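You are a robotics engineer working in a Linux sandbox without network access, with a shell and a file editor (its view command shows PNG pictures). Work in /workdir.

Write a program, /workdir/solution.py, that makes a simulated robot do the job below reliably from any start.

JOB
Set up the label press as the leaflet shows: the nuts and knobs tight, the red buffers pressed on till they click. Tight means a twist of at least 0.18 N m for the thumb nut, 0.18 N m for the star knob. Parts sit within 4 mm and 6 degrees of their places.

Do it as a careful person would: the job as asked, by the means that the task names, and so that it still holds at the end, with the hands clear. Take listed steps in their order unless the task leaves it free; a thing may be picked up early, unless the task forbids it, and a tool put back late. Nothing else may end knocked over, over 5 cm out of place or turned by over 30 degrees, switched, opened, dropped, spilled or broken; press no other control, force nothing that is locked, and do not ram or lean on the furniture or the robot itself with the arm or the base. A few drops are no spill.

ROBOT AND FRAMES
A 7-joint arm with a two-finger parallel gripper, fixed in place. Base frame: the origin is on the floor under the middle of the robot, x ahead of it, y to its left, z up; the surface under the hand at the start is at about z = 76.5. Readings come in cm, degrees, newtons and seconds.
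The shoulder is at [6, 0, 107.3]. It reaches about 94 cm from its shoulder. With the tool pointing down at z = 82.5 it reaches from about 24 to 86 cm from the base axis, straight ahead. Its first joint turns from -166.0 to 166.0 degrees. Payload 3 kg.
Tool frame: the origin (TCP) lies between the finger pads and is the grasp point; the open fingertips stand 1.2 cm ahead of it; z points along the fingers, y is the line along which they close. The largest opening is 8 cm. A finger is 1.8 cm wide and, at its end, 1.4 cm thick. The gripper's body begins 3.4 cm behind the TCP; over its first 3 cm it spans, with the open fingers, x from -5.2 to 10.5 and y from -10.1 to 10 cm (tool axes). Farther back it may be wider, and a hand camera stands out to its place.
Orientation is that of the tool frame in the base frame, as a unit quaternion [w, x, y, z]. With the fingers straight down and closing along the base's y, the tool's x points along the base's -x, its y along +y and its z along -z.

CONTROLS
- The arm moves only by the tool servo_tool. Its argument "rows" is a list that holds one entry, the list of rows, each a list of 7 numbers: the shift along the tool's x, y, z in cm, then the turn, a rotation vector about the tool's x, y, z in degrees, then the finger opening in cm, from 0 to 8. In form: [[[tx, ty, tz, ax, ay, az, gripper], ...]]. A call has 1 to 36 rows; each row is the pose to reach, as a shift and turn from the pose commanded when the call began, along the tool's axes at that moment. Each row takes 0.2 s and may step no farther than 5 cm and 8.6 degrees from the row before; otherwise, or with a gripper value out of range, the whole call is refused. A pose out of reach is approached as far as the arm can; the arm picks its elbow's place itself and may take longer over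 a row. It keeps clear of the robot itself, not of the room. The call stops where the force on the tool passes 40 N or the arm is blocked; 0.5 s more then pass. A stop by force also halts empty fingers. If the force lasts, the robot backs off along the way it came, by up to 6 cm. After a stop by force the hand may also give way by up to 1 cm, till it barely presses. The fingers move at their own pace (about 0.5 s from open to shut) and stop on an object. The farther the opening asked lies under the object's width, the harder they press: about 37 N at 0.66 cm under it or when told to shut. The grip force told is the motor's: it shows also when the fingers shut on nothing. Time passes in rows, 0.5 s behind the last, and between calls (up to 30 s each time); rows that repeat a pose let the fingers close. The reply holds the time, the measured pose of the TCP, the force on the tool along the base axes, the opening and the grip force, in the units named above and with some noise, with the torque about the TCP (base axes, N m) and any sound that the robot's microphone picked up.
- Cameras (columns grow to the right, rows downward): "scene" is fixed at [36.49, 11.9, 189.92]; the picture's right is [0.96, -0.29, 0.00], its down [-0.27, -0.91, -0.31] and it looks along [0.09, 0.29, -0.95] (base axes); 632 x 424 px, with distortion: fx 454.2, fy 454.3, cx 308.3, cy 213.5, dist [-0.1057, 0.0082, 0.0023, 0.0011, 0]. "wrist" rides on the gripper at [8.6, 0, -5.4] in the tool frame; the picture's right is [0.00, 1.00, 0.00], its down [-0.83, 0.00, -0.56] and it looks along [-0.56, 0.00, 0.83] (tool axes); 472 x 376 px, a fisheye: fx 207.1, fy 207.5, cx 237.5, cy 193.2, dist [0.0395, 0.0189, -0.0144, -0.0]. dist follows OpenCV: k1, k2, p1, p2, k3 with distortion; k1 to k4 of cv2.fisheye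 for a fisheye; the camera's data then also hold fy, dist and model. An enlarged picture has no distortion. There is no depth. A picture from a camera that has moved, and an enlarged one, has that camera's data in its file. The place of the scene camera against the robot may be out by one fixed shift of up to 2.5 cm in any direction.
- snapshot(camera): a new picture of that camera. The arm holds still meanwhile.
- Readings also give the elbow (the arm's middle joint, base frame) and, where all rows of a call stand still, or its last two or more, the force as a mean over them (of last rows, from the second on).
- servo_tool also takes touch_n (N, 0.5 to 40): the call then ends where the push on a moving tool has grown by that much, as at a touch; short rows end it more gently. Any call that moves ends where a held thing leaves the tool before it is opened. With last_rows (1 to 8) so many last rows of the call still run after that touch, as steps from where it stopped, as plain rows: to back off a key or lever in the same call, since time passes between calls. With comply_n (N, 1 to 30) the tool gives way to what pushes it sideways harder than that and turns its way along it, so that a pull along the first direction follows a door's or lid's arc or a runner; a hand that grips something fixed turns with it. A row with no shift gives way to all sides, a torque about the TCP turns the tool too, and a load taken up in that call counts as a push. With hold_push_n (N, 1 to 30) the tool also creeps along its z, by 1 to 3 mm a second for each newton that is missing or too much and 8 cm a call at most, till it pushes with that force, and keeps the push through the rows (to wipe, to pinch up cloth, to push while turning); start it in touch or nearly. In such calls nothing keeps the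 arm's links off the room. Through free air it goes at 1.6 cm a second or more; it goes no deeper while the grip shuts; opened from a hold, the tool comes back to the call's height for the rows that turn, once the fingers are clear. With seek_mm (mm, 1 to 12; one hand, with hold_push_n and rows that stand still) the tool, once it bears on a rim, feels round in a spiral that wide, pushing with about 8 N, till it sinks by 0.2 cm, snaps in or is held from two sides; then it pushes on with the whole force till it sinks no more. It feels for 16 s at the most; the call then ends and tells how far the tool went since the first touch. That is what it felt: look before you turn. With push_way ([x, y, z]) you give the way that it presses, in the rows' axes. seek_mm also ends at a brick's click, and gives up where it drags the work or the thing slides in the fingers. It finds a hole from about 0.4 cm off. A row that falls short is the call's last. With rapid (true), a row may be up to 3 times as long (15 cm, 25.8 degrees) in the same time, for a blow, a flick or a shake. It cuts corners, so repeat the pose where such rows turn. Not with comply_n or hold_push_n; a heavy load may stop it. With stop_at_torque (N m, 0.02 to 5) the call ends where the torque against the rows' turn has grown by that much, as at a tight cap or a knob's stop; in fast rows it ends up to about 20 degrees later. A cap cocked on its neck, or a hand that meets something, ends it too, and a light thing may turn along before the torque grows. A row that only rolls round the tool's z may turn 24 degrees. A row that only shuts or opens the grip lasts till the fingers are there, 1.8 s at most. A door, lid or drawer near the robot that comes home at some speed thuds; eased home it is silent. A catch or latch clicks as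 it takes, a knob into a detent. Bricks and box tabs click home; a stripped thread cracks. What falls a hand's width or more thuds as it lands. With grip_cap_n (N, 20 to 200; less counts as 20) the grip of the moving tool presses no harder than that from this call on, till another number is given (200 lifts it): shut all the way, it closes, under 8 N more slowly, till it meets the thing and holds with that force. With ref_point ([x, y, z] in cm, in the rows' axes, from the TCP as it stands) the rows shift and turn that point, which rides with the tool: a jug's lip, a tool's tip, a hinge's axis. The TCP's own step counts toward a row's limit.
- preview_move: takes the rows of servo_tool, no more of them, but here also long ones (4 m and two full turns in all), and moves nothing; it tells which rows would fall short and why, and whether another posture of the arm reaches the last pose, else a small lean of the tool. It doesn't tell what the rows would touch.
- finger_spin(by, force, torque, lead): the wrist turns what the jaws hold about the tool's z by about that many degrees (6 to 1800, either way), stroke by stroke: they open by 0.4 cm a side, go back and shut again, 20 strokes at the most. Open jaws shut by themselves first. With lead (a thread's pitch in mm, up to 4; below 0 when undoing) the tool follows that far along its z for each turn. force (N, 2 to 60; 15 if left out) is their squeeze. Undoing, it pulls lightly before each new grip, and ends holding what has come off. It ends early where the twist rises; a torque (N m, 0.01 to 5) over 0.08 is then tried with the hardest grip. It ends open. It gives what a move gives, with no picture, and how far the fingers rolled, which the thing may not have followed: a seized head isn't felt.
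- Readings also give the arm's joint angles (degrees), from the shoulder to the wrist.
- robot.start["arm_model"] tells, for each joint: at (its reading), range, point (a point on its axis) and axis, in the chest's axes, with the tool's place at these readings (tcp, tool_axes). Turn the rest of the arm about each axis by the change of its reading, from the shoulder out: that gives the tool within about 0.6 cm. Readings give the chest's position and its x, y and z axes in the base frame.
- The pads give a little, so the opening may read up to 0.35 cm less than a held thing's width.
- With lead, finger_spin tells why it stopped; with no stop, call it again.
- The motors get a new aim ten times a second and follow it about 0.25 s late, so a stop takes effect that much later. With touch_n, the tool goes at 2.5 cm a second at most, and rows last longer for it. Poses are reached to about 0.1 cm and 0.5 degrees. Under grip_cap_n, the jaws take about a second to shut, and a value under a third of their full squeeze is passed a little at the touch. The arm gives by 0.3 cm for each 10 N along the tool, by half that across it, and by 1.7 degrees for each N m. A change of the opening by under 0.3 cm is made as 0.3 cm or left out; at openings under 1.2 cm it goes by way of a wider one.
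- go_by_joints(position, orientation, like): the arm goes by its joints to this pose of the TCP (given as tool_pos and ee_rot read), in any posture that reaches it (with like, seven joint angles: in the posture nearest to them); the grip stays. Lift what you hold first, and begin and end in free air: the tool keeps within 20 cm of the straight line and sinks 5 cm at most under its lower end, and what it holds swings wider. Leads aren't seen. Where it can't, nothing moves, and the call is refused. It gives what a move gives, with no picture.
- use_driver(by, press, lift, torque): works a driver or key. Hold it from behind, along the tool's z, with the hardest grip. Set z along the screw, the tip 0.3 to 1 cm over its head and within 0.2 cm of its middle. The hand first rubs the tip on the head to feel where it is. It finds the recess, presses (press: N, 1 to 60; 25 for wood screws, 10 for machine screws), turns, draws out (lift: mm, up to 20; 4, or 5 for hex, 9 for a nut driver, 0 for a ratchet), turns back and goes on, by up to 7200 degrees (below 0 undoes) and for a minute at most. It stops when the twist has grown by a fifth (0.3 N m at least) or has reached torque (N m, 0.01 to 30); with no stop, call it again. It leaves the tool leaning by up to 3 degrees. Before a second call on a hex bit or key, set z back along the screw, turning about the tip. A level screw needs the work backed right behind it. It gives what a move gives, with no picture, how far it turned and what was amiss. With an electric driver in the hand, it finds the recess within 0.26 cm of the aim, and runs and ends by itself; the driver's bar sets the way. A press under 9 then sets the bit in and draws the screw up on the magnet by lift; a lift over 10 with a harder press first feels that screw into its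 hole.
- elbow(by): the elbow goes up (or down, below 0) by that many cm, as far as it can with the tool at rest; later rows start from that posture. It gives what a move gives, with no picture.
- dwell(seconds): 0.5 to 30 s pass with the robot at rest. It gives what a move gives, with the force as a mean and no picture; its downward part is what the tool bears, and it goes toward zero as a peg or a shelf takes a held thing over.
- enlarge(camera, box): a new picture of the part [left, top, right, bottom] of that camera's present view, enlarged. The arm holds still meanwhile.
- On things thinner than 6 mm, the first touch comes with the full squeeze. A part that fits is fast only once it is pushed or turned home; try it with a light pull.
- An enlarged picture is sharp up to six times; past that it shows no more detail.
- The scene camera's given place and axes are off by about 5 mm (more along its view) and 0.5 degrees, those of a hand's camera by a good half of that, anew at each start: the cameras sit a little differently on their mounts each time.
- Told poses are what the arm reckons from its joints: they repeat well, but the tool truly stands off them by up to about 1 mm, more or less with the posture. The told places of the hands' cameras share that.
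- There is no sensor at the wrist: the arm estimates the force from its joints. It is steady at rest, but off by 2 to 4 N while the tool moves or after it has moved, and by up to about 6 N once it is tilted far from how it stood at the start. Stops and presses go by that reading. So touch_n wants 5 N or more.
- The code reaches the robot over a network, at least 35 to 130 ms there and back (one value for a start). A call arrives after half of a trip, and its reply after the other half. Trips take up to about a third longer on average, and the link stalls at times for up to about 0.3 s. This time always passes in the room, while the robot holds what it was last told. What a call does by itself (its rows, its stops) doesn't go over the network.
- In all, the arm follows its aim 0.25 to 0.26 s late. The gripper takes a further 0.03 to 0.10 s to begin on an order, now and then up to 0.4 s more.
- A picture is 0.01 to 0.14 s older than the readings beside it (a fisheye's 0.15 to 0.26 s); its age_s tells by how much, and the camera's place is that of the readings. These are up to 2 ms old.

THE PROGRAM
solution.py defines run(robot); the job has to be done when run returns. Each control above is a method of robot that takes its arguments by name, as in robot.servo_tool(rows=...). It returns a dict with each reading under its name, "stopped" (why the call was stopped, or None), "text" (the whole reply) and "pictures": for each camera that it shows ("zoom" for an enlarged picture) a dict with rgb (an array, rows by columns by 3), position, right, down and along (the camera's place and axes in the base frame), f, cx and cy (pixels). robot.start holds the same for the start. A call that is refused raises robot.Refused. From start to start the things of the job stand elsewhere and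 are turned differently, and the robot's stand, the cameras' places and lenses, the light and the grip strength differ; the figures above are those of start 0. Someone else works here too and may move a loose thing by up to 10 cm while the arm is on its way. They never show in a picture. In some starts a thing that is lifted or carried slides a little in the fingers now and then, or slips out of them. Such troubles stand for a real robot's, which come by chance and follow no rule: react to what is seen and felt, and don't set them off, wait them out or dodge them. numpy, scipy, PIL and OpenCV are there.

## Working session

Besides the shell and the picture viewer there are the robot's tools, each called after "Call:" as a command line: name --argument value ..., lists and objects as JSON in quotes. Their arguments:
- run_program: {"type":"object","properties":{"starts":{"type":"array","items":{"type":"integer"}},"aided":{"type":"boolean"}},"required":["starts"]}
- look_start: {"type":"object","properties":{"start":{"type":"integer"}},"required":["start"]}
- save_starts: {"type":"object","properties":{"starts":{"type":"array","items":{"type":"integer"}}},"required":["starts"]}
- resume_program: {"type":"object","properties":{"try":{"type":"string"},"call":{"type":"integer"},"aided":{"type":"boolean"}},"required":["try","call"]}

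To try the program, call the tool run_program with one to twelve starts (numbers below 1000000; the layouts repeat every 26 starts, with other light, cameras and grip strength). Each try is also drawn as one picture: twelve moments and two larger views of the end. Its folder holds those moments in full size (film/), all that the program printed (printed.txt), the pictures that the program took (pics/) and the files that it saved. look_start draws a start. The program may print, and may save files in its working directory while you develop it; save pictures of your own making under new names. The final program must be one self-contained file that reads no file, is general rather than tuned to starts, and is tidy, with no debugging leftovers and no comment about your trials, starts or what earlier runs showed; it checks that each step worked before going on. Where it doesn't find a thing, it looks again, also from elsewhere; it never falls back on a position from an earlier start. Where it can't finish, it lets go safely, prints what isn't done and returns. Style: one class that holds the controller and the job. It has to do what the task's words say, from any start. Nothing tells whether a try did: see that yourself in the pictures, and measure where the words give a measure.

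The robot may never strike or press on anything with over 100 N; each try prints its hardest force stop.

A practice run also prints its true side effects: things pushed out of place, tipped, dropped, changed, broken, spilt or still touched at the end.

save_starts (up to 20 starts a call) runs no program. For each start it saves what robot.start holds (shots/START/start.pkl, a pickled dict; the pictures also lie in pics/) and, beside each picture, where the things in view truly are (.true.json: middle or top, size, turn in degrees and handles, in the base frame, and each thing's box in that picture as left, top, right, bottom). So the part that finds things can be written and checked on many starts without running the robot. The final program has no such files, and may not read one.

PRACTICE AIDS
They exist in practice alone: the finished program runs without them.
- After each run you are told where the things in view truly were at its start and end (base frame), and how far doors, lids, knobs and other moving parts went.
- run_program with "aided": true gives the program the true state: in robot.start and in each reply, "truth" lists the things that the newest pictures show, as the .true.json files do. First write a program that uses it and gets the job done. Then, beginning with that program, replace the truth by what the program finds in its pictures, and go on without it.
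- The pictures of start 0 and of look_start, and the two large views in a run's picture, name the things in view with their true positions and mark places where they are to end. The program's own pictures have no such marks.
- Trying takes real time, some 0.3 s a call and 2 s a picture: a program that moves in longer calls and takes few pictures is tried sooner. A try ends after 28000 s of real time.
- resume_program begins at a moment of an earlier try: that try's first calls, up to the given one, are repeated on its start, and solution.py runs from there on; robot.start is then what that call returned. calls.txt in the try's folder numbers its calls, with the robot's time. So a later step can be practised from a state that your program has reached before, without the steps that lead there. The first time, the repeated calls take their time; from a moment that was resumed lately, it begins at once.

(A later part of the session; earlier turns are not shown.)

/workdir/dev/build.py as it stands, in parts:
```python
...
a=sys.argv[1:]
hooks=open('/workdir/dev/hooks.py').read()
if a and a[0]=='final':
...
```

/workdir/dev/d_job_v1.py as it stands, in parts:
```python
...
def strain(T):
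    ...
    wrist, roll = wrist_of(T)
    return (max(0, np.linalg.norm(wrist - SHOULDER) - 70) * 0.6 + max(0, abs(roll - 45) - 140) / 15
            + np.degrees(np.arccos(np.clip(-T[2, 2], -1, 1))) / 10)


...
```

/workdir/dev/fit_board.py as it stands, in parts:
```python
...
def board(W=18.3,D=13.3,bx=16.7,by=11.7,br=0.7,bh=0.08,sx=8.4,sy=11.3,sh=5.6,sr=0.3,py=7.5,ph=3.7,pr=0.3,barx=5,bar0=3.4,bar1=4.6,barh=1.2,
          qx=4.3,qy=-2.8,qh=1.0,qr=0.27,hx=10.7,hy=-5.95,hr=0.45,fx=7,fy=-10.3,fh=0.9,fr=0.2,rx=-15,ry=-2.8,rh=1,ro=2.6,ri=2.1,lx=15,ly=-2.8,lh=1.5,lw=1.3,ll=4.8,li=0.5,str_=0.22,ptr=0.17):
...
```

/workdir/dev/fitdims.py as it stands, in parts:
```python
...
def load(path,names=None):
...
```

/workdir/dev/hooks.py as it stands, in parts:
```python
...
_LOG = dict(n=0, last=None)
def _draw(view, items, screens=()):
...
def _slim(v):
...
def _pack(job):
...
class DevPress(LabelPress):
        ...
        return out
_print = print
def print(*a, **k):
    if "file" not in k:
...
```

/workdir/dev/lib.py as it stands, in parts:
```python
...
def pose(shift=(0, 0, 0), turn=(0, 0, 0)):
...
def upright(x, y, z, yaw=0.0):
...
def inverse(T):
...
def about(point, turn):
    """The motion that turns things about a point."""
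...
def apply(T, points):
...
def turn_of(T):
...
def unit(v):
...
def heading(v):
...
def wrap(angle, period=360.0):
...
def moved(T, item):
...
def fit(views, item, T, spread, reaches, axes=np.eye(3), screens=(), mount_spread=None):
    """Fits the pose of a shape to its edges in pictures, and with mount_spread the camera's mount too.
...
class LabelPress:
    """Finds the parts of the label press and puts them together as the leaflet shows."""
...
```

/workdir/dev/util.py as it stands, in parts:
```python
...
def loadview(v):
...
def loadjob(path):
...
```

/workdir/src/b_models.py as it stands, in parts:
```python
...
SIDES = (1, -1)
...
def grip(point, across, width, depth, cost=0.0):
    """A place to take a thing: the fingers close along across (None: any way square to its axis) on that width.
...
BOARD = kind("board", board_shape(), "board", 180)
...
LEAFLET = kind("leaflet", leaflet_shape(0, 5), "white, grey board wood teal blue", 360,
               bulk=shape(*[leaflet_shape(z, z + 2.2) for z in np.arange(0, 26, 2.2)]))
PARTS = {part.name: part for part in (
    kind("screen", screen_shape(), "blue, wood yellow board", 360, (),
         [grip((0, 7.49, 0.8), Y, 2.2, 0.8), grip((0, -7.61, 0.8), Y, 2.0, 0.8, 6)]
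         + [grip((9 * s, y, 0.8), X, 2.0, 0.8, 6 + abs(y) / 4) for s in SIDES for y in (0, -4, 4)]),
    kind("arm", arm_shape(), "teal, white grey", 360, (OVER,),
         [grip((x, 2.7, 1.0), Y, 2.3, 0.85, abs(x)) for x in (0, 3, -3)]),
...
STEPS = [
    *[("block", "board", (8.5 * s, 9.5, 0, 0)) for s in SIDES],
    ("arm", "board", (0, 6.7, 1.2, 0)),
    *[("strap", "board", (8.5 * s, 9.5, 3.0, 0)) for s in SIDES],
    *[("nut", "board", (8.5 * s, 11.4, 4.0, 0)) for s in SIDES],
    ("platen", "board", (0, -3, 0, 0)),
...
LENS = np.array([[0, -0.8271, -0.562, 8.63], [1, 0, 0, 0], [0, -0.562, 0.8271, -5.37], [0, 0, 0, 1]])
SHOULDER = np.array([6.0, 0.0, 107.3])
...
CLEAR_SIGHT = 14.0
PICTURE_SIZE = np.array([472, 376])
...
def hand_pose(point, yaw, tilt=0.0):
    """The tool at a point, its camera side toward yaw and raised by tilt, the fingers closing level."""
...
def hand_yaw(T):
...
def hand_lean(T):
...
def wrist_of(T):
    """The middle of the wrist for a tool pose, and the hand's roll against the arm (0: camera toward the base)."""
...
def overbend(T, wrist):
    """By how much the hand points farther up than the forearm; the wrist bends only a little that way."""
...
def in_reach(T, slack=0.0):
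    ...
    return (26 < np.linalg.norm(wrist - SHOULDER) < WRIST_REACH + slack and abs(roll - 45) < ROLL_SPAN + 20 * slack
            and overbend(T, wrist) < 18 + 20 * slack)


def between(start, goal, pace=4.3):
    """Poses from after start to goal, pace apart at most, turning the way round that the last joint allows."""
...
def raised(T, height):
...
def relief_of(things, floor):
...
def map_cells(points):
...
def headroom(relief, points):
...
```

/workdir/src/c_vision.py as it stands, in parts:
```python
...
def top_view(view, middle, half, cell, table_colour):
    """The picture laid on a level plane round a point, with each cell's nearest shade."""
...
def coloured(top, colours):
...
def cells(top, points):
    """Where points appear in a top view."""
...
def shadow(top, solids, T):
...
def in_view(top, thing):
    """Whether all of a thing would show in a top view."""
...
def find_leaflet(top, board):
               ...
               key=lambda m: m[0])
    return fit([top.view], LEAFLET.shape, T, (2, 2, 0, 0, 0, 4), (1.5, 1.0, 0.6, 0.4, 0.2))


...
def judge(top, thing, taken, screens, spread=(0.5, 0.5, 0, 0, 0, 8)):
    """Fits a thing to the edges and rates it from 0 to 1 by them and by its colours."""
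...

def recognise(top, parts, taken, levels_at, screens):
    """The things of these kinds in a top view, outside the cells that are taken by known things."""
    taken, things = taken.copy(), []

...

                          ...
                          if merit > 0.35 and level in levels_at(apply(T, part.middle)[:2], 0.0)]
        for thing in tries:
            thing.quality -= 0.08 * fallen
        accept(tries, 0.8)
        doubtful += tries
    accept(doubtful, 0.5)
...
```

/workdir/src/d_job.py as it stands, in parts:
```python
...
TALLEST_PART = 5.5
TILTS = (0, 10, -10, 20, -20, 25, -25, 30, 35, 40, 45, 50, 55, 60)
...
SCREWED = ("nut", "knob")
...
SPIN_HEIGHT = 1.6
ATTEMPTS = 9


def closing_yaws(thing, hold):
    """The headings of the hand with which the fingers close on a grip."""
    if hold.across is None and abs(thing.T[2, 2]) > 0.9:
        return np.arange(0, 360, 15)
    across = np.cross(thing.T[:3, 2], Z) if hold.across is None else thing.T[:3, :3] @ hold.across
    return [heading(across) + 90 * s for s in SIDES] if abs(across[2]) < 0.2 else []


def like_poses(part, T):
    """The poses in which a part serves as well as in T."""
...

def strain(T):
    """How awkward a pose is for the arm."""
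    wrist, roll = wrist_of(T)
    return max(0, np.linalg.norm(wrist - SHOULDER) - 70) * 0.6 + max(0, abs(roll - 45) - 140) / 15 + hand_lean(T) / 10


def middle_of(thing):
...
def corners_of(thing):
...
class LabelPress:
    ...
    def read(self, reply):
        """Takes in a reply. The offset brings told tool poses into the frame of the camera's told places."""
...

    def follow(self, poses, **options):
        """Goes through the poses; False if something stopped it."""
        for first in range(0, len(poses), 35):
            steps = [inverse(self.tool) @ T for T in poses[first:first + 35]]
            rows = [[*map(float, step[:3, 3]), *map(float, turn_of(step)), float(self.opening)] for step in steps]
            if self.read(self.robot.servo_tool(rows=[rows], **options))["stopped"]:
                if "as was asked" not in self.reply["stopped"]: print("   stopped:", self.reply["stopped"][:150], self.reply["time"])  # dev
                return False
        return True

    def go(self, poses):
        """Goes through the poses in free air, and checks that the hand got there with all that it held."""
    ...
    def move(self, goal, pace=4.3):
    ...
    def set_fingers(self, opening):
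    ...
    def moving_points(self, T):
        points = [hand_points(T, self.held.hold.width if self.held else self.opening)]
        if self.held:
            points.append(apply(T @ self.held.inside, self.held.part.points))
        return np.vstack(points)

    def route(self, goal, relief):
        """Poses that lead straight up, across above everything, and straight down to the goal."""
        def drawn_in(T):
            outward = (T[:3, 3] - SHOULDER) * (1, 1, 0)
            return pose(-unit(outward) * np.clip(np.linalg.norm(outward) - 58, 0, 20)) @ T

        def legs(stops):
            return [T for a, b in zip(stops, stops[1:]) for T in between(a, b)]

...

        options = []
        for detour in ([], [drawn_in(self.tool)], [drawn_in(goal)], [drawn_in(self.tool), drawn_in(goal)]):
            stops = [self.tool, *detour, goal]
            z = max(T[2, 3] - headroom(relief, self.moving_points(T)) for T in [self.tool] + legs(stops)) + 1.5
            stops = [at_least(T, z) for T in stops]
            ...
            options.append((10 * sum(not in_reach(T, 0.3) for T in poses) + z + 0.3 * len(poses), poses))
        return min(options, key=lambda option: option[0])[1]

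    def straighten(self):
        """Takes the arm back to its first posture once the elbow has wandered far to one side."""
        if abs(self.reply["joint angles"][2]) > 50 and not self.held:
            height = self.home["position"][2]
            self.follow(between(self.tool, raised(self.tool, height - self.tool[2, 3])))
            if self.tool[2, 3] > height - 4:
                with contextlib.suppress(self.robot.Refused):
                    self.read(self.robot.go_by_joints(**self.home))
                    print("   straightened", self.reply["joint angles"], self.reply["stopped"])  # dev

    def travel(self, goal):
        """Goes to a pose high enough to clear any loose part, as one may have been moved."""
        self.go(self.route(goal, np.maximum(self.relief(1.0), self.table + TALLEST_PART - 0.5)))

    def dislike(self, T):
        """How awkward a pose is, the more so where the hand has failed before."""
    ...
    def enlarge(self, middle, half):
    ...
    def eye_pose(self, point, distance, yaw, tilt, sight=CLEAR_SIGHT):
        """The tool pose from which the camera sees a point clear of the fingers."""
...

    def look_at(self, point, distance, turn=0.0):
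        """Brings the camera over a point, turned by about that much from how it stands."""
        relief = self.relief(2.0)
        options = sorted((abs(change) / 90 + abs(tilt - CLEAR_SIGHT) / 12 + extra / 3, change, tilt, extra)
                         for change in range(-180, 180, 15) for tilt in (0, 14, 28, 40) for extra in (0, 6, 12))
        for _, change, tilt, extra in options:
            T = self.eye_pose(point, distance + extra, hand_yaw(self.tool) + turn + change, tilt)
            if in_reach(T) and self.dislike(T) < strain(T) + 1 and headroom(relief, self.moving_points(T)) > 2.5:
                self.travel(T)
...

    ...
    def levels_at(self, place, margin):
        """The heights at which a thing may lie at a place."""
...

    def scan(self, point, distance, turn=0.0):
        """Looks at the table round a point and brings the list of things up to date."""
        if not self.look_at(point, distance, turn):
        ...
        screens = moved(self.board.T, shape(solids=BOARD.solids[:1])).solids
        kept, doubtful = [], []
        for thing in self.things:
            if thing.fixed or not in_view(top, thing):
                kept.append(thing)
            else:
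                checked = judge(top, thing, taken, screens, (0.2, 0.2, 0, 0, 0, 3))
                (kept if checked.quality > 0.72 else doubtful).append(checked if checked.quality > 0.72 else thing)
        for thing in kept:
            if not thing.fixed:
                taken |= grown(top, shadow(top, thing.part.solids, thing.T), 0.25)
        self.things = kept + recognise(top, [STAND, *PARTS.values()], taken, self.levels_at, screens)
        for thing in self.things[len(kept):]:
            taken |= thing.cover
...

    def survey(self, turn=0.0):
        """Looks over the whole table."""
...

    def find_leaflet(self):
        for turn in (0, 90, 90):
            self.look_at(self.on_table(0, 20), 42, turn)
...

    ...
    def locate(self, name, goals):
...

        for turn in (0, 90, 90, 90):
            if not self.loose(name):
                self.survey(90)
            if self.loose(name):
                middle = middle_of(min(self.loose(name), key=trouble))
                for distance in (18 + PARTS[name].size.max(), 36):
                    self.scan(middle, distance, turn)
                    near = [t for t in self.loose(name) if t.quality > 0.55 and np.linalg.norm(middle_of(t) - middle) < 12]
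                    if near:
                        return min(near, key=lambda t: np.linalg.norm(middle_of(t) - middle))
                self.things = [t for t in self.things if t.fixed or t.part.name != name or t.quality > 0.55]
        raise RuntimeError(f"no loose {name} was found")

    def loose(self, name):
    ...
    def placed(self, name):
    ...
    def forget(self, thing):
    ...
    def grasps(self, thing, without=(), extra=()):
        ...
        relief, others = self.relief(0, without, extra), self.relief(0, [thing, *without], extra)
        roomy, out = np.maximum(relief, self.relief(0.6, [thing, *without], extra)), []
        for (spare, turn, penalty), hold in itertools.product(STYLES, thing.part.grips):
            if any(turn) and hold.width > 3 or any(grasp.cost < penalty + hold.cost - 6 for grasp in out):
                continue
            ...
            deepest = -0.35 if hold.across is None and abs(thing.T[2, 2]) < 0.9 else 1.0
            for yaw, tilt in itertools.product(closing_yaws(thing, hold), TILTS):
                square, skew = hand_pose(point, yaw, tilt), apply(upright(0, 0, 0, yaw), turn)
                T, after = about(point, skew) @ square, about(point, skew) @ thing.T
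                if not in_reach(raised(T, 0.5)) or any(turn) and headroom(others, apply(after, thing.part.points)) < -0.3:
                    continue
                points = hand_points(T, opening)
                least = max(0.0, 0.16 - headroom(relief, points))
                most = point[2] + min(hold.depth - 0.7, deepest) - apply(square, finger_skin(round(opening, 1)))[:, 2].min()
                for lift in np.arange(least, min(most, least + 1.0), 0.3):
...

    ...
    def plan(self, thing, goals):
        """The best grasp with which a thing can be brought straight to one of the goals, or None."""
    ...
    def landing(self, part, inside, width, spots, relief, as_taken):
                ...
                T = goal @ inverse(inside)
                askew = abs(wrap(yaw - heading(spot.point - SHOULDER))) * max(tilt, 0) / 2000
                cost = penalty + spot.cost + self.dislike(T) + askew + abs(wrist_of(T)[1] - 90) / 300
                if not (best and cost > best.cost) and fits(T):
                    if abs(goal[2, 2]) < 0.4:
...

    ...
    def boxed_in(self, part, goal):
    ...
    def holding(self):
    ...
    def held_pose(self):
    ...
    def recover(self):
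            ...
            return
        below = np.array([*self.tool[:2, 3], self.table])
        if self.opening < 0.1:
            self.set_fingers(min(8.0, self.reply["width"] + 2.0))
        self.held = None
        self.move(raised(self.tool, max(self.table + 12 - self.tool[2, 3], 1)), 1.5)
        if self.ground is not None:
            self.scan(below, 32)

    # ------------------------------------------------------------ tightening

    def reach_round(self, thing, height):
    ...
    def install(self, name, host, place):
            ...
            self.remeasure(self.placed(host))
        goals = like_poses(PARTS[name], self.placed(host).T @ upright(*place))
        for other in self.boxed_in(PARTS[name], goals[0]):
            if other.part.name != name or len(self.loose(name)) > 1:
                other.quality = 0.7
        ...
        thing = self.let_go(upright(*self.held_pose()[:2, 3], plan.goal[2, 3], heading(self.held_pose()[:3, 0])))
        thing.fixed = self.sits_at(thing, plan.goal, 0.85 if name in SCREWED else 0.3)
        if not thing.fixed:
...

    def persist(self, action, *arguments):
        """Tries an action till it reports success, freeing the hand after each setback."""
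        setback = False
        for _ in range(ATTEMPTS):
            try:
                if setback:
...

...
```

```bash
cd /workdir; cp -r src src_bak_017; python3 - <<'EOF'
import re
def sub(path, old, new, count=1):
    s = open(path).read()
    assert s.count(old) >= 1, (path, old[:60])
    assert count != 1 or s.count(old) == 1, (path, old[:60], s.count(old))
    open(path, 'w').write(s.replace(old, new))
V, J, M = 'src/c_vision.py', 'src/d_job.py', 'src/b_models.py'
# A
sub(V, '''    return fit([top.view], LEAFLET.shape, T, (2, 2, 0, 0, 0, 4), (1.5, 1.0, 0.6, 0.4, 0.2))
''', '''    return max((fit([top.view], LEAFLET.shape, T @ upright(x, y, 0), (2, 2, 0, 0, 0, 4), (0.9, 0.6, 0.4, 0.2))
                for x in (0, -1.2, 1.2) for y in (0, -1)), key=lambda fitted: fitted.support)
''')
# B
sub(V, '''def recognise(top, parts, taken, levels_at, screens):
    """The things of these kinds in a top view, outside the cells that are taken by known things."""''',
'''def recognise(top, parts, taken, levels_at, screens, rivals):
    """The things of these kinds in a top view, outside the cells that are taken by known things.

    Rivals are earlier findings, which stand unless something fits their cells better.
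    """''')
sub(V, '''        for thing in tries:
            thing.quality -= 0.08 * fallen
''', '''        for thing in tries:
            thing.quality -= 0.08 * fallen
        tries += [thing for thing in rivals if thing.part is part and not fallen]
''')
open(V, 'a').write('''

def find_propped(part, tops, known, floor, screens, hints):
    """The pose in which a part fits pictures from several sides best, however it lies among the known things."""
    relief, scores, random = relief_of(known, floor), [], np.random.default_rng(0)
    for top in tops:
        taken = np.any([shadow(top, t.part.solids[t.part is BOARD:], t.T) for t in known], 0)
        like = 0.5 * coloured(top, part.key) + 0.5 * coloured(top, part.colours)
        scores.append(np.pad(np.where(like > 0, like * (1 - 0.7 * taken), (0.6 * taken - 1) * top.seen)[1:-1, 1:-1], 1))

    def rate(points):
        places = [np.rint(cells(top, points)).astype(int).clip(0, top.size[0] - 1) for top in tops]
        votes = np.mean([score[at[..., 1], at[..., 0]] for score, at in zip(scores, places)], 0)
        return votes - 1.5 * (points[..., 2] < relief[map_cells(points)] - 0.25)

    cloud = random.choice(part.points, 100) - part.middle
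    width = tops[0].size[0] * tops[0].cell
    spots = (*tops[0].corner, floor) + random.random((200000, 3)) * (width, width, 9)
    spots = spots[np.argsort(-rate(spots) - 0.1 * random.random(len(spots)))[:2000]]
    turns = Rotation.from_quat(random.normal(size=(len(spots), 4))).as_matrix()
    merits = np.full(len(spots), -9.0)
    for step in np.geomspace(1, 0.08, 40):
        new_spots = spots + step * random.normal(size=spots.shape) * (0.3 + part.size.max() / 15)
        new_turns = Rotation.from_rotvec(0.4 * step * random.normal(size=spots.shape)).as_matrix() @ turns
        new_merits = rate(new_spots[:, None] + cloud @ new_turns.transpose(0, 2, 1)).mean(1)
        better = new_merits > merits
        spots[better], turns[better], merits[better] = new_spots[better], new_turns[better], new_merits[better]
        keep = np.argsort(-merits)[:max(40, int(0.9 * len(spots)))]
        spots, turns, merits = spots[keep], turns[keep], merits[keep]

    def refined(T):
        seen = fit([top.view for top in tops], part.shape, T, (0.4, 0.4, 0.4, 10, 10, 10), (0.5, 0.35, 0.25, 0.15, 0.1),
                   screens=screens)
        seen.merit = seen.support * np.clip(0.7 + rate(apply(seen.T, cloud + part.middle)).mean(), 0, 1.4) / 1.4
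        return seen

    starts = [np.vstack([np.column_stack([R, spot - R @ part.middle]), (0, 0, 0, 1)]) for R, spot in zip(turns, spots)]
    best = max(map(refined, [*starts, *hints]), key=lambda seen: seen.merit)
    flips = [(0, 0, 0), (180, 0, 0), (0, 180, 0), (0, 0, 180), (90, 0, 0), (0, 90, 0), (0, -90, 0), (0, 0, 24), (0, 0, 48)]
    return max([best] + [refined(best.T @ about(part.middle, turn)) for turn in flips], key=lambda seen: seen.merit)
''')
# C
sub(M, "overbend(T, wrist) < 18 + 20 * slack", "overbend(T, wrist) < 22 + 20 * slack")
sub(J, "ATTEMPTS = 9", "ATTEMPTS = 12")
sub(J, '''def closing_yaws(thing, hold):
    """The headings of the hand with which the fingers close on a grip."""
    if hold.across is None and abs(thing.T[2, 2]) > 0.9:
        return np.arange(0, 360, 15)
    across = np.cross(thing.T[:3, 2], Z) if hold.across is None else thing.T[:3, :3] @ hold.across
    return [heading(across) + 90 * s for s in SIDES] if abs(across[2]) < 0.2 else []
''', '''def closings(thing, hold):
    """The headings and slopes of the hand with which the fingers close squarely on a grip."""
    if hold.across is not None:
        ways = [thing.T[:3, :3] @ hold.across]
    elif abs(thing.T[2, 2]) > 0.9:
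        ways = [(thing.T @ upright(0, 0, 0, yaw))[:3, 0] for yaw in range(0, 180, 15)]
    else:
        ways = [unit(np.cross(thing.T[:3, 2], Z))]
    return [(heading(s * way) - 90, np.degrees(np.arcsin(s * way[2]))) for way in ways for s in SIDES if abs(way[2]) < 0.65]
''')
sub(J, '''    return max(0, np.linalg.norm(wrist - SHOULDER) - 70) * 0.6 + max(0, abs(roll - 45) - 140) / 15 + hand_lean(T) / 10
''', '''    return (max(0, np.linalg.norm(wrist - SHOULDER) - 70) * 0.6 + max(0, abs(roll - 45) - 140) / 15
            + max(0, overbend(T, wrist) - 5) / 8 + hand_lean(T) / 10)
''')
sub(J, '''    def follow(self, poses, **options):
        """Goes through the poses; False if something stopped it."""
        for first in range(0, len(poses), 35):
            steps = [inverse(self.tool) @ T for T in poses[first:first + 35]]
            rows = [[*map(float, step[:3, 3]), *map(float, turn_of(step)), float(self.opening)] for step in steps]
            if self.read(self.robot.servo_tool(rows=[rows], **options))["stopped"]:
                if "as was asked" not in self.reply["stopped"]: print("   stopped:", self.reply["stopped"][:150], self.reply["time"])  # dev
                return False
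        return True
''', '''    def rows(self, poses):
        steps = [inverse(self.tool) @ T for T in poses]
        return [[[*map(float, step[:3, 3]), *map(float, turn_of(step)), float(self.opening)] for step in steps]]

    def follow(self, poses, **options):
        """Goes through the poses; False if something stopped it."""
        for first in range(0, len(poses), 35):
            if self.read(self.robot.servo_tool(rows=self.rows(poses[first:first + 35]), **options))["stopped"]:
                if "as was asked" not in self.reply["stopped"]: print("   stopped:", self.reply["stopped"][:150], self.reply["time"])  # dev
                return False
            if "out of reach" in self.reply["text"]:
                print("   short:", self.reply["text"].split("out of reach")[1][:170], self.reply["joint angles"])  # dev
                break
        return True

    def passable(self, poses):
        """Whether the arm can go through the poses from its present posture."""
        some = poses[::-(1 + len(poses) // 36)][::-1]
        text = self.robot.preview_move(rows=self.rows(some))["text"]  # dev
        if "fall short" in text: print("   preview", len(some), text[:230], self.reply["joint angles"])  # dev
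        return "fall short" not in text  # dev
        return "fall short" not in self.robot.preview_move(rows=self.rows(some))["text"]
''')
sub(J, '''    def route(self, goal, relief):
        """Poses that lead straight up, across above everything, and straight down to the goal."""
''', '''    def routes(self, goal, relief):
        """Ways that lead straight up, across above everything, and straight down to the goal; the best first."""
''')
sub(J, '''        def legs(stops):
''', '''        def levelled(T):
            return hand_pose(drawn_in(T)[:3, 3], hand_yaw(T))

        def legs(stops):
''')
sub(J, '''        for detour in ([], [drawn_in(self.tool)], [drawn_in(goal)], [drawn_in(self.tool), drawn_in(goal)]):
            stops = [self.tool, *detour, goal]
''', '''        for detour in ([], [drawn_in(self.tool)], [drawn_in(goal)], [drawn_in(self.tool), drawn_in(goal)],
                       [levelled(self.tool), levelled(goal)]):
            stops = [self.tool, *detour, goal]
''')
sub(J, '''        return min(options, key=lambda option: option[0])[1]

    def straighten(self):
        """Takes the arm back to its first posture once the elbow has wandered far to one side."""
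        if abs(self.reply["joint angles"][2]) > 50 and not self.held:
            height = self.home["position"][2]
            self.follow(between(self.tool, raised(self.tool, height - self.tool[2, 3])))
            if self.tool[2, 3] > height - 4:
                with contextlib.suppress(self.robot.Refused):
                    self.read(self.robot.go_by_joints(**self.home))
                    print("   straightened", self.reply["joint angles"], self.reply["stopped"])  # dev

    def travel(self, goal):
        """Goes to a pose high enough to clear any loose part, as one may have been moved."""
        self.go(self.route(goal, np.maximum(self.relief(1.0), self.table + TALLEST_PART - 0.5)))
''', '''        return [poses for _, poses in sorted(options, key=lambda option: option[0])]

    def straighten(self):
        """Takes the arm back to its first posture."""
        height = self.home["position"][2]
        self.follow(between(self.tool, raised(self.tool, height - self.tool[2, 3])))
        if self.tool[2, 3] > height - 4:
            with contextlib.suppress(self.robot.Refused):
                self.read(self.robot.go_by_joints(**self.home))
                print("   straightened", self.reply["joint angles"], self.reply["stopped"])  # dev

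    def travel(self, goal):
        """Goes to a pose, high enough on the way to clear any loose part, as one may have been moved."""
        relief = np.maximum(self.relief(1.0), self.table + TALLEST_PART - 0.5)
        for again in (False, True):
            if again:
                self.straighten()
            for poses in self.routes(goal, relief):
                if self.passable(poses):
                    self.go(poses)
                    return
        self.shunned.append(goal)
        raise RuntimeError("the arm finds no way to where it has to go")
''')
sub(J, '''    def look_at(self, point, distance, turn=0.0):
        """Brings the camera over a point, turned by about that much from how it stands."""
        relief = self.relief(2.0)
        options = sorted((abs(change) / 90 + abs(tilt - CLEAR_SIGHT) / 12 + extra / 3, change, tilt, extra)
                         for change in range(-180, 180, 15) for tilt in (0, 14, 28, 40) for extra in (0, 6, 12))
        for _, change, tilt, extra in options:
            T = self.eye_pose(point, distance + extra, hand_yaw(self.tool) + turn + change, tilt)
            if in_reach(T)''', '''    def look_at(self, point, distance, turn=0.0, side=Z):
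        """Brings the camera to that side of a point, turned by about that much from how it stands."""
        if abs(self.reply["joint angles"][2]) > WANDERED_ELBOW and not self.held:
            self.straighten()
        relief, options = self.relief(2.0), []
        for change, tilt, extra in itertools.product(range(-180, 180, 15), (-12, 0, 14, 28, 40), (0, 6, 12)):
            T = self.eye_pose(point, distance + extra, hand_yaw(self.tool) + turn + change, tilt)
            aside = np.linalg.norm(unit((T @ LENS)[:3, 3] - point) - unit(side))
            options.append((abs(change) / 90 + 4.8 * aside + extra / 3, T))
        for _, T in sorted(options, key=lambda option: option[0]):
            if in_reach(T)''')
sub(J, "ATTEMPTS = 12", "WANDERED_ELBOW = 50\nATTEMPTS = 12")
sub(J, '''                setback = False
                self.straighten()
''', '''                setback = False
''')
sub(J, '''    def scan(self, point, distance, turn=0.0):
        """Looks at the table round a point and brings the list of things up to date."""''',
'''    def scan(self, point, distance, turn=0.0, afresh=None):
        """Looks at the table round a point and brings the list of things up to date; one kind is sought afresh."""''')
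sub(J, '''        kept, doubtful = [], []
        for thing in self.things:
            if thing.fixed or not in_view(top, thing):
                kept.append(thing)
            else:
                checked = judge(top, thing, taken, screens, (0.2, 0.2, 0, 0, 0, 3))
                (kept if checked.quality > 0.72 else doubtful).append(checked if checked.quality > 0.72 else thing)
''', '''        kept, rivals, doubtful = [], [], []
        for thing in self.things:
            if thing.fixed or not in_view(top, thing):
                kept.append(thing)
            elif (checked := judge(top, thing, taken, screens, (0.2, 0.2, 0, 0, 0, 3))).quality > 0.72:
                (rivals if thing.part is afresh else kept).append(checked)
            else:
                doubtful.append(thing)
''')
sub(J, "taken, self.levels_at, screens)\n", "taken, self.levels_at, screens, rivals)\n")
sub(J, '''    def find_leaflet(self):
''', '''    def examine(self, part, point, hints=()):
        """Looks for a part round a point from three sides, as it may be propped on something; None if it isn't seen."""
        tops, facing = [], heading(point - SHOULDER)
        for side in (180, 70, -70):
            if self.look_at(point, 24 + part.size.max() / 2, side=apply(upright(0, 0, 0, facing + side), (0.45, 0, 1))):
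                view = self.enlarge(PICTURE_SIZE / 2 - (0, 60), 110)
                tops.append(top_view(view, point, 13 + part.size.max() / 2, 0.1, self.table_colour))
        known = [t for t in self.things if t.fixed or t.quality > 0.8]
        if len(tops) < 2:
            return None
        screens = [s for t in known if np.linalg.norm(middle_of(t) - point) < 25 for s in moved(t.T, t.part.shape).solids]
        seen = find_propped(part, tops, known, self.table, screens, hints)
        print("  examined", part.name, "support %.2f merit %.2f" % (seen.support, seen.merit), apply(seen.T, part.middle).round(1), "tilt %.0f" % np.degrees(np.arccos(np.clip(seen.T[2, 2], -1, 1))))  # dev
        if seen.merit < 0.5:
            return None
        thing = Record(part=part, T=seen.T, fixed=False, quality=0.85)
        self.things = [t for t in self.things if t.fixed or t.quality > 0.8
                       or np.linalg.norm(middle_of(t) - middle_of(thing)) > part.size.max() / 2] + [thing]
        return thing

    def missing(self, part):
        """Whether fewer parts of a kind are known than the press needs."""
        known = sum(t.part is part and (t.fixed or t.quality > 0.55) for t in self.things)
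        return known < sum(name == part.name for name, _, _ in STEPS)

    def search(self, part, near=None):
        """Looks for a missing part: round where it went missing, all over the table, and on the press."""
        if near is not None and self.missing(part):
            self.examine(part, near)
        if self.missing(part):
            self.survey(90)
        for place in ((-9, 5, 0), (9, 5, 0), (0, -7, 0)):
            if self.missing(part):
                self.examine(part, apply(self.board.T, place))

    def find_leaflet(self):
''')
sub(J, '''        for turn in (0, 90, 90, 90):
            if not self.loose(name):
                self.survey(90)
            if self.loose(name):
                middle = middle_of(min(self.loose(name), key=trouble))
                for distance in (18 + PARTS[name].size.max(), 36):
                    self.scan(middle, distance, turn)
                    near = [t for t in self.loose(name) if t.quality > 0.55 and np.linalg.norm(middle_of(t) - middle) < 12]
                    if near:
                        return min(near, key=lambda t: np.linalg.norm(middle_of(t) - middle))
                self.things = [t for t in self.things if t.fixed or t.part.name != name or t.quality > 0.55]
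        raise RuntimeError(f"no loose {name} was found")
''', '''        part, middle = PARTS[name], None
        for turn in (0, 90, 90):
            if not self.loose(name):
                self.search(part, middle)
            if self.loose(name):
                middle = middle_of(min(self.loose(name), key=trouble))
                for distance in (18 + part.size.max(), 36):
                    self.scan(middle, distance, turn, part)
                    thing = min((t for t in self.loose(name) if t.quality > 0.55), default=None,
                                key=lambda t: np.linalg.norm(middle_of(t) - middle))
                    if thing and np.linalg.norm(middle_of(thing) - middle) < 12:
                        return thing if thing.quality > 0.72 else self.verified(thing) or thing
                self.things = [t for t in self.things if t.fixed or t.part is not part or t.quality > 0.55]
        raise RuntimeError(f"no loose {name} was found")

    def verified(self, thing):
        """A doubtful thing as it is seen from three sides, or None."""
        thing.quality = min(thing.quality, 0.6)
        return self.examine(thing.part, middle_of(thing), [thing.T])

    def on_board(self, thing):
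        return (np.abs(apply(inverse(self.board.T), corners_of(thing))[:, :2]) < BOARD.size[:2] / 2 - 0.3).all(1).any()
''')
sub(J, '''            for yaw, tilt in itertools.product(closing_yaws(thing, hold), TILTS):
                square, skew = hand_pose(point, yaw, tilt), apply(upright(0, 0, 0, yaw), turn)
                T, after = about(point, skew) @ square, about(point, skew) @ thing.T
                if not in_reach(raised(T, 0.5)) or any(turn) and headroom(others, apply(after, thing.part.points)) < -0.3:
                    continue
''', '''            for (yaw, slope), tilt in itertools.product(closings(thing, hold), TILTS):
                square = upright(*point, yaw) @ pose(turn=(slope, 0, 0)) @ hand_pose((0, 0, 0), 0, tilt)
                skew = apply(upright(0, 0, 0, yaw), turn)
                T, after = about(point, skew) @ square, about(point, skew) @ thing.T
                if not in_reach(raised(T, 0.5)) or any(turn) and headroom(others, apply(after, thing.part.points)) < sunk:
                    continue
''')
sub(J, '''        roomy, out = np.maximum(relief, self.relief(0.6, [thing, *without], extra)), []
''', '''        roomy, out = np.maximum(relief, self.relief(0.6, [thing, *without], extra)), []
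        sunk = min(0, headroom(others, apply(thing.T, thing.part.points))) - 0.3
''')
sub(J, '''                askew = abs(wrap(yaw - heading(spot.point - SHOULDER))) * max(tilt, 0) / 2000
                cost = penalty + spot.cost + self.dislike(T) + askew + abs(wrist_of(T)[1] - 90) / 300
''', '''                cost = penalty + spot.cost + self.dislike(T) + abs(wrist_of(T)[1] - 70) / 300
''')
sub(J, '''        below = np.array([*self.tool[:2, 3], self.table])
        if self.opening < 0.1:
            self.set_fingers(min(8.0, self.reply["width"] + 2.0))
        self.held = None
        self.move(raised(self.tool, max(self.table + 12 - self.tool[2, 3], 1)), 1.5)
        if self.ground is not None:
            self.scan(below, 32)
''', '''        below = np.array([*self.tool[:2, 3], self.table])
        if self.opening < 0.1:
            self.set_fingers(min(8.0, self.reply["width"] + 2.0))
        lost, self.held = self.held, None
        self.move(raised(self.tool, max(self.table + 12 - self.tool[2, 3], 1)), 1.5)
        if self.ground is not None:
            self.scan(below, 32)
        if lost:
            self.search(lost.part, below + Z)
''')
sub(J, '''        for other in self.boxed_in(PARTS[name], goals[0]):
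''', '''        for stray in [t for t in self.things if not t.fixed and t.part.grips and t.quality > 0.55 and self.on_board(t)]:
            thing = self.verified(stray)
            self.forget(stray)
            if thing is None:
                continue
            goal = min(goals, key=lambda T: np.linalg.norm(T - thing.T))
            if thing.part.name == name and np.linalg.norm(goal - thing.T) < 1 and self.sits_at(thing, goal, leeway):
                thing.fixed = True
            else:
                self.make_way(thing)
            return thing.fixed
        for other in self.boxed_in(PARTS[name], goals[0]):
''')
sub(J, '''        goals = like_poses(PARTS[name], self.placed(host).T @ upright(*place))
''', '''        goals = like_poses(PARTS[name], self.placed(host).T @ upright(*place))
        leeway = 0.85 if name in SCREWED else 0.3
''')
sub(J, "self.sits_at(thing, plan.goal, 0.85 if name in SCREWED else 0.3)", "self.sits_at(thing, plan.goal, leeway)")
sub(J, '''            if self.held:
                self.recover()
            self.move(raised(self.tool, max(self.table + 25 - self.tool[2, 3], 1)))
''', '''            if self.held:
                self.recover()
        with contextlib.suppress(RuntimeError, self.robot.Refused):
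            if self.holding():
                self.follow(between(self.tool, raised(self.tool, self.table - self.tool[2, 3]), 0.5), touch_n=7)
                self.let_go(self.held_pose())
            self.move(raised(self.tool, max(self.table + 25 - self.tool[2, 3], 1)))
''')
EOF
python3 dev/build.py; export OMP_NUM_THREADS=1 OPENBLAS_NUM_THREADS=1; cat > dev/t9.py <<'EOF'
import sys,pickle,glob
sys.path.insert(0,'dev'); from util import *; import lib as S
import collections
for d in sorted(glob.glob('runs/017_start*')):
    c=collections.Counter(); low=collections.Counter()
    for f in sorted(glob.glob(d+'/state_*_step*.pkl')):
        job=loadjob(f)
        for t in job.things:
            if not t.fixed and t.part.grips and t.quality>0.55 and job.on_board(t): c[(t.part.name,round(t.quality,2),f[-14:-4])]+=1
            if not t.fixed and t.quality<=0.8: low[(t.part.name,round(t.quality,1))]+=1
    print(d[5:],dict(c),'LOW',dict(low))
EOF
python3 dev/t9.py
```

```text
017_start26 {} LOW {('block', 0.7): 2, ('pot', 0.7): 1, ('squeegee', 0.5): 2, ('strap', 0.6): 1, ('clamp', 0.7): 9, ('buffer', 0.8): 2, ('knob', 0.8): 7, ('stand', 0.8): 3, ('squeegee', 0.7): 8, ('pot', 0.6): 5}
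017_start28 {} LOW {('screen', 0.7): 15, ('strap', 0.8): 2, ('knob', 0.8): 2, ('nut', 0.8): 8, ('pot', 0.8): 10, ('block', 0.8): 1, ('knob', 0.6): 2, ('squeegee', 0.5): 33, ('block', 0.6): 2, ('squeegee', 0.8): 6, ('stand', 0.8): 13, ('pot', 0.6): 8, ('screen', 0.6): 8}
017_start29 {} LOW {('knob', 0.7): 6, ('pot', 0.8): 9, ('squeegee', 0.7): 20, ('knob', 0.8): 7, ('buffer', 0.8): 8, ('nut', 0.6): 1, ('buffer', 0.6): 1, ('knob', 0.6): 3, ('clamp', 0.5): 5}
017_start30 {} LOW {('block', 0.8): 3, ('knob', 0.8): 21, ('pot', 0.8): 12, ('squeegee', 0.5): 2, ('squeegee', 0.6): 11, ('buffer', 0.8): 8, ('knob', 0.7): 2, ('stand', 0.7): 2, ('stand', 0.5): 1, ('squeegee', 0.8): 7}
017_start32 {} LOW {('knob', 0.8): 6, ('squeegee', 0.8): 1, ('pot', 0.8): 6, ('buffer', 0.8): 3, ('block', 0.7): 1, ('block', 0.6): 1, ('nut', 0.8): 4, ('knob', 0.7): 9, ('nut', 0.6): 2, ('squeegee', 0.6): 6, ('clamp', 0.8): 1}
017_start34 {} LOW {('arm', 0.8): 3, ('block', 0.7): 2, ('buffer', 0.8): 1, ('squeegee', 0.6): 1, ('knob', 0.5): 1, ('knob', 0.8): 4, ('squeegee', 0.5): 2, ('nut', 0.8): 2, ('squeegee', 0.7): 1, ('squeegee', 0.8): 14, ('pot', 0.6): 1}
017_start36 {('peg', 0.89, '352_step11'): 1} LOW {('nut', 0.8): 3, ('buffer', 0.8): 6, ('pot', 0.8): 6, ('nut', 0.5): 1, ('clamp', 0.8): 2, ('nut', 0.7): 6, ('peg', 0.6): 1, ('squeegee', 0.7): 5}
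017_start37 {} LOW {('buffer', 0.8): 6, ('nut', 0.7): 1, ('block', 0.7): 1, ('nut', 0.8): 4, ('squeegee', 0.8): 4, ('buffer', 0.7): 3, ('buffer', 0.6): 1, ('pot', 0.6): 6, ('knob', 0.6): 1}
017_start38 {} LOW {('nut', 0.8): 8, ('buffer', 0.7): 4, ('block', 0.8): 2, ('knob', 0.8): 7, ('nut', 0.5): 1, ('squeegee', 0.5): 25, ('clamp', 0.5): 8, ('squeegee', 0.6): 5, ('platen', 0.5): 11, ('nut', 0.6): 1, ('buffer', 0.8): 1, ('stand', 0.7): 9, ('squeegee', 0.7): 11, ('platen', 0.6): 6, ('pot', 0.6): 1}
017_start39 {} LOW {('buffer', 0.8): 13, ('knob', 0.7): 9, ('nut', 0.8): 8, ('nut', 0.7): 2, ('nut', 0.6): 1, ('platen', 0.6): 1, ('pot', 0.5): 6, ('knob', 0.6): 1}
017_start40 {} LOW {('screen', 0.6): 14, ('block', 0.8): 1, ('buffer', 0.8): 4, ('pot', 0.8): 8, ('squeegee', 0.5): 10, ('clamp', 0.5): 6, ('knob', 0.6): 1}
017_start41 {} LOW {('pot', 0.8): 4, ('strap', 0.7): 2, ('buffer', 0.7): 2, ('buffer', 0.8): 5, ('block', 0.7): 2, ('knob', 0.8): 1, ('stand', 0.8): 12, ('clamp', 0.7): 13, ('strap', 0.5): 7, ('knob', 0.6): 2, ('squeegee', 0.6): 1}
```

```bash
cd /workdir; python3 - <<'EOF'
def sub(path, old, new):
    s = open(path).read()
    assert s.count(old) == 1, (path, old[:60], s.count(old))
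    open(path, 'w').write(s.replace(old, new))
V, J, M = 'src/c_vision.py', 'src/d_job.py', 'src/b_models.py'
sub(J, '''                square = upright(*point, yaw) @ pose(turn=(slope, 0, 0)) @ hand_pose((0, 0, 0), 0, tilt)
                skew = apply(upright(0, 0, 0, yaw), turn)
                T, after = about(point, skew) @ square, about(point, skew) @ thing.T
''', '''                level, axes = hand_pose(point, yaw, tilt), upright(0, 0, 0, yaw)
                skew = apply(axes, turn)
                T, after = about(point, skew) @ about(point, slope * axes[:3, 0]) @ level, about(point, skew) @ thing.T
''')
sub(J, "apply(square, finger_skin", "apply(level, finger_skin")
sub(J, '''def strain(T):''', '''def settled(part, T, levels):
    """The pose made level, if the part lies nearly level at about one of these heights."""
    up = np.sign(T[2, 2]) * T[:3, 2]
    flat = about(apply(T, part.middle), np.degrees(np.cross(up, Z))) @ T
    gap = min((level - apply(flat, part.corners)[:, 2].min() for level in levels), key=abs)
    return raised(flat, gap) if up[2] > 0.995 and abs(gap) < 0.25 else T


def strain(T):''')
sub(J, "thing = Record(part=part, T=seen.T, fixed=False, quality=0.85)", "thing = Record(part=part, T=settled(part, seen.T, self.levels_at(seen.T[:2, 3], 3.0)), fixed=False, quality=0.85)")
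H='dev/hooks.py'
sub(H, '''_print = print
''', '''    def examine(self, part, point, hints=()):
        global find_propped
        before, real = _pack(self), find_propped
        def spy(part, tops, *a):
            t = _time.process_time(); out = real(part, tops, *a)
            cv2.imwrite("f%03d_examine_%s.jpg" % (_LOG["n"], part.name), np.hstack([_draw(top.view, [(part.shape, out.T)], a[2]) for top in tops]))
            pickle.dump(dict(views=[_slim(top.view) for top in tops], before=before, name=part.name, point=point, hints=list(hints), out=out, truth=_LOG.get("truth"), cpu=_time.process_time() - t), open("f%03d_examine.pkl" % _LOG["n"], "wb"))
            return out
        find_propped = spy
        try: out = super().examine(part, point, hints)
        finally: find_propped = real
        print("     truth", [(t["centre"], t.get("tilt")) for t in _LOG.get("truth") or [] if part.name in t["name"] and np.linalg.norm(np.array(t["centre"]) - point) < 20])
        return out
_print = print
''')
EOF
python3 dev/build.py; export OMP_NUM_THREADS=1 OPENBLAS_NUM_THREADS=1; ls runs/017_start36/ | grep -v jpg | sed -n '/f33/,$p' | head -40; cat > dev/t10.py <<'EOF'
import sys,pickle,glob
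sys.path.insert(0,'dev'); from util import *; import lib as S
d='runs/017_start36/'
fs=sorted(glob.glob(d+'f3[45]*_scan.pkl'))[-2:]; print(fs)
job=loadjob(glob.glob(d+'state_352*')[0])
peg=[t for t in job.loose('peg')][0]; print(S.middle_of(peg).round(2), peg.T[:3,2].round(2))
point=S.middle_of(peg)+(3,2,0)
tops=[S.top_view(loadview(pickle.load(open(f,'rb'))['view']),point,15,0.1,job.table_colour) for f in fs]
known=[t for t in job.things if t is not peg and (t.fixed or t.quality>0.8)]
screens=[s for t in known if np.linalg.norm(S.middle_of(t)-point)<25 for s in S.moved(t.T,t.part.shape).solids]
t0=time.time(); r=S.find_propped(peg.part,tops,known,job.table,screens,()); print(time.time()-t0, r.support,r.merit,S.apply(r.T,peg.part.middle).round(2),r.T[:3,2].round(2))
EOF
python3 dev/t10.py
```

```text
f332_check_hold_peg.pkl
f342_scan.pkl
f344_pick_peg.pkl
f352_scan.pkl
f354_scan.pkl
f356_pick_peg.pkl
film
film.png
log.txt
out.txt
pics
printed.txt
solution.py
state_033_step0.pkl
state_050_step1.pkl
state_055_recover.pkl
state_058_step1.pkl
state_075_step2.pkl
state_092_step3.pkl
state_109_step4.pkl
state_126_step5.pkl
state_146_tighten5.pkl
state_190_step6.pkl
state_210_tighten6.pkl
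state_256_step7.pkl
state_269_step7.pkl
state_287_step8.pkl
state_305_step9.pkl
state_323_step10.pkl
state_340_step11.pkl
state_348_recover.pkl
state_352_step11.pkl
state_361_recover.pkl
state_362_recover.pkl
state_363_recover.pkl
state_365_recover.pkl
state_367_recover.pkl
state_369_recover.pkl
state_371_recover.pkl
state_373_recover.pkl
['runs/017_start36/f352_scan.pkl', 'runs/017_start36/f354_scan.pkl']
[22.38 43.9  77.24] [ 0.23 -0.97 -0.  ]
3.321526288986206 0.9645957 0.9645956754684449 [22.37 43.92 76.9 ] [ 0.22 -0.98 -0.02]
```

```bash
cd /workdir; cat > dev/x6.py <<'EOF'
_R = {}
def _chaos_go(self, poses):
    if not _R:
        rng = _R["rng"] = np.random.default_rng(int(self.robot.start["pictures"]["wrist"]["rgb"].sum()) + SEED)
        _R["steps"] = {int(rng.choice([3, 4])), int(rng.choice([10, 11])), int(rng.choice([1, 5, 6, 8, 9, 13, 14, 15]))}
        print("CHAOS at", _R["steps"])
    if self.held and self.done in _R["steps"] and _s._getframe(2).f_code.co_name == "hover":
        _R["steps"].discard(self.done)
        over = [i for i, T in enumerate(poses) if (np.abs(apply(inverse(self.board.T), T[:3, 3])[:2]) < (19, 14)).all()]
        cut = int(_R["rng"].choice(over))
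        shift = pose((*_R["rng"].uniform(-1.5, 1.5, 2), 0))
        self.follow(poses[:cut + 1]); self.follow([shift @ raised(self.tool, 0.7)] * 2)
        print("CHAOS drop", self.held.part.name, "board", apply(inverse(self.board.T), self.tool[:3, 3]).round(1))
        self.set_fingers(min(8.0, self.held.hold.width + 2)); self.robot.dwell(seconds=1); self.set_fingers(0.0)
        raise RuntimeError("CHAOS slip")
    return LabelPress.go(self, poses)
DevPress.go = _chaos_go
SEED = 1
EOF
python3 dev/build.py dev/x6.py
```

```text
(no output)
```

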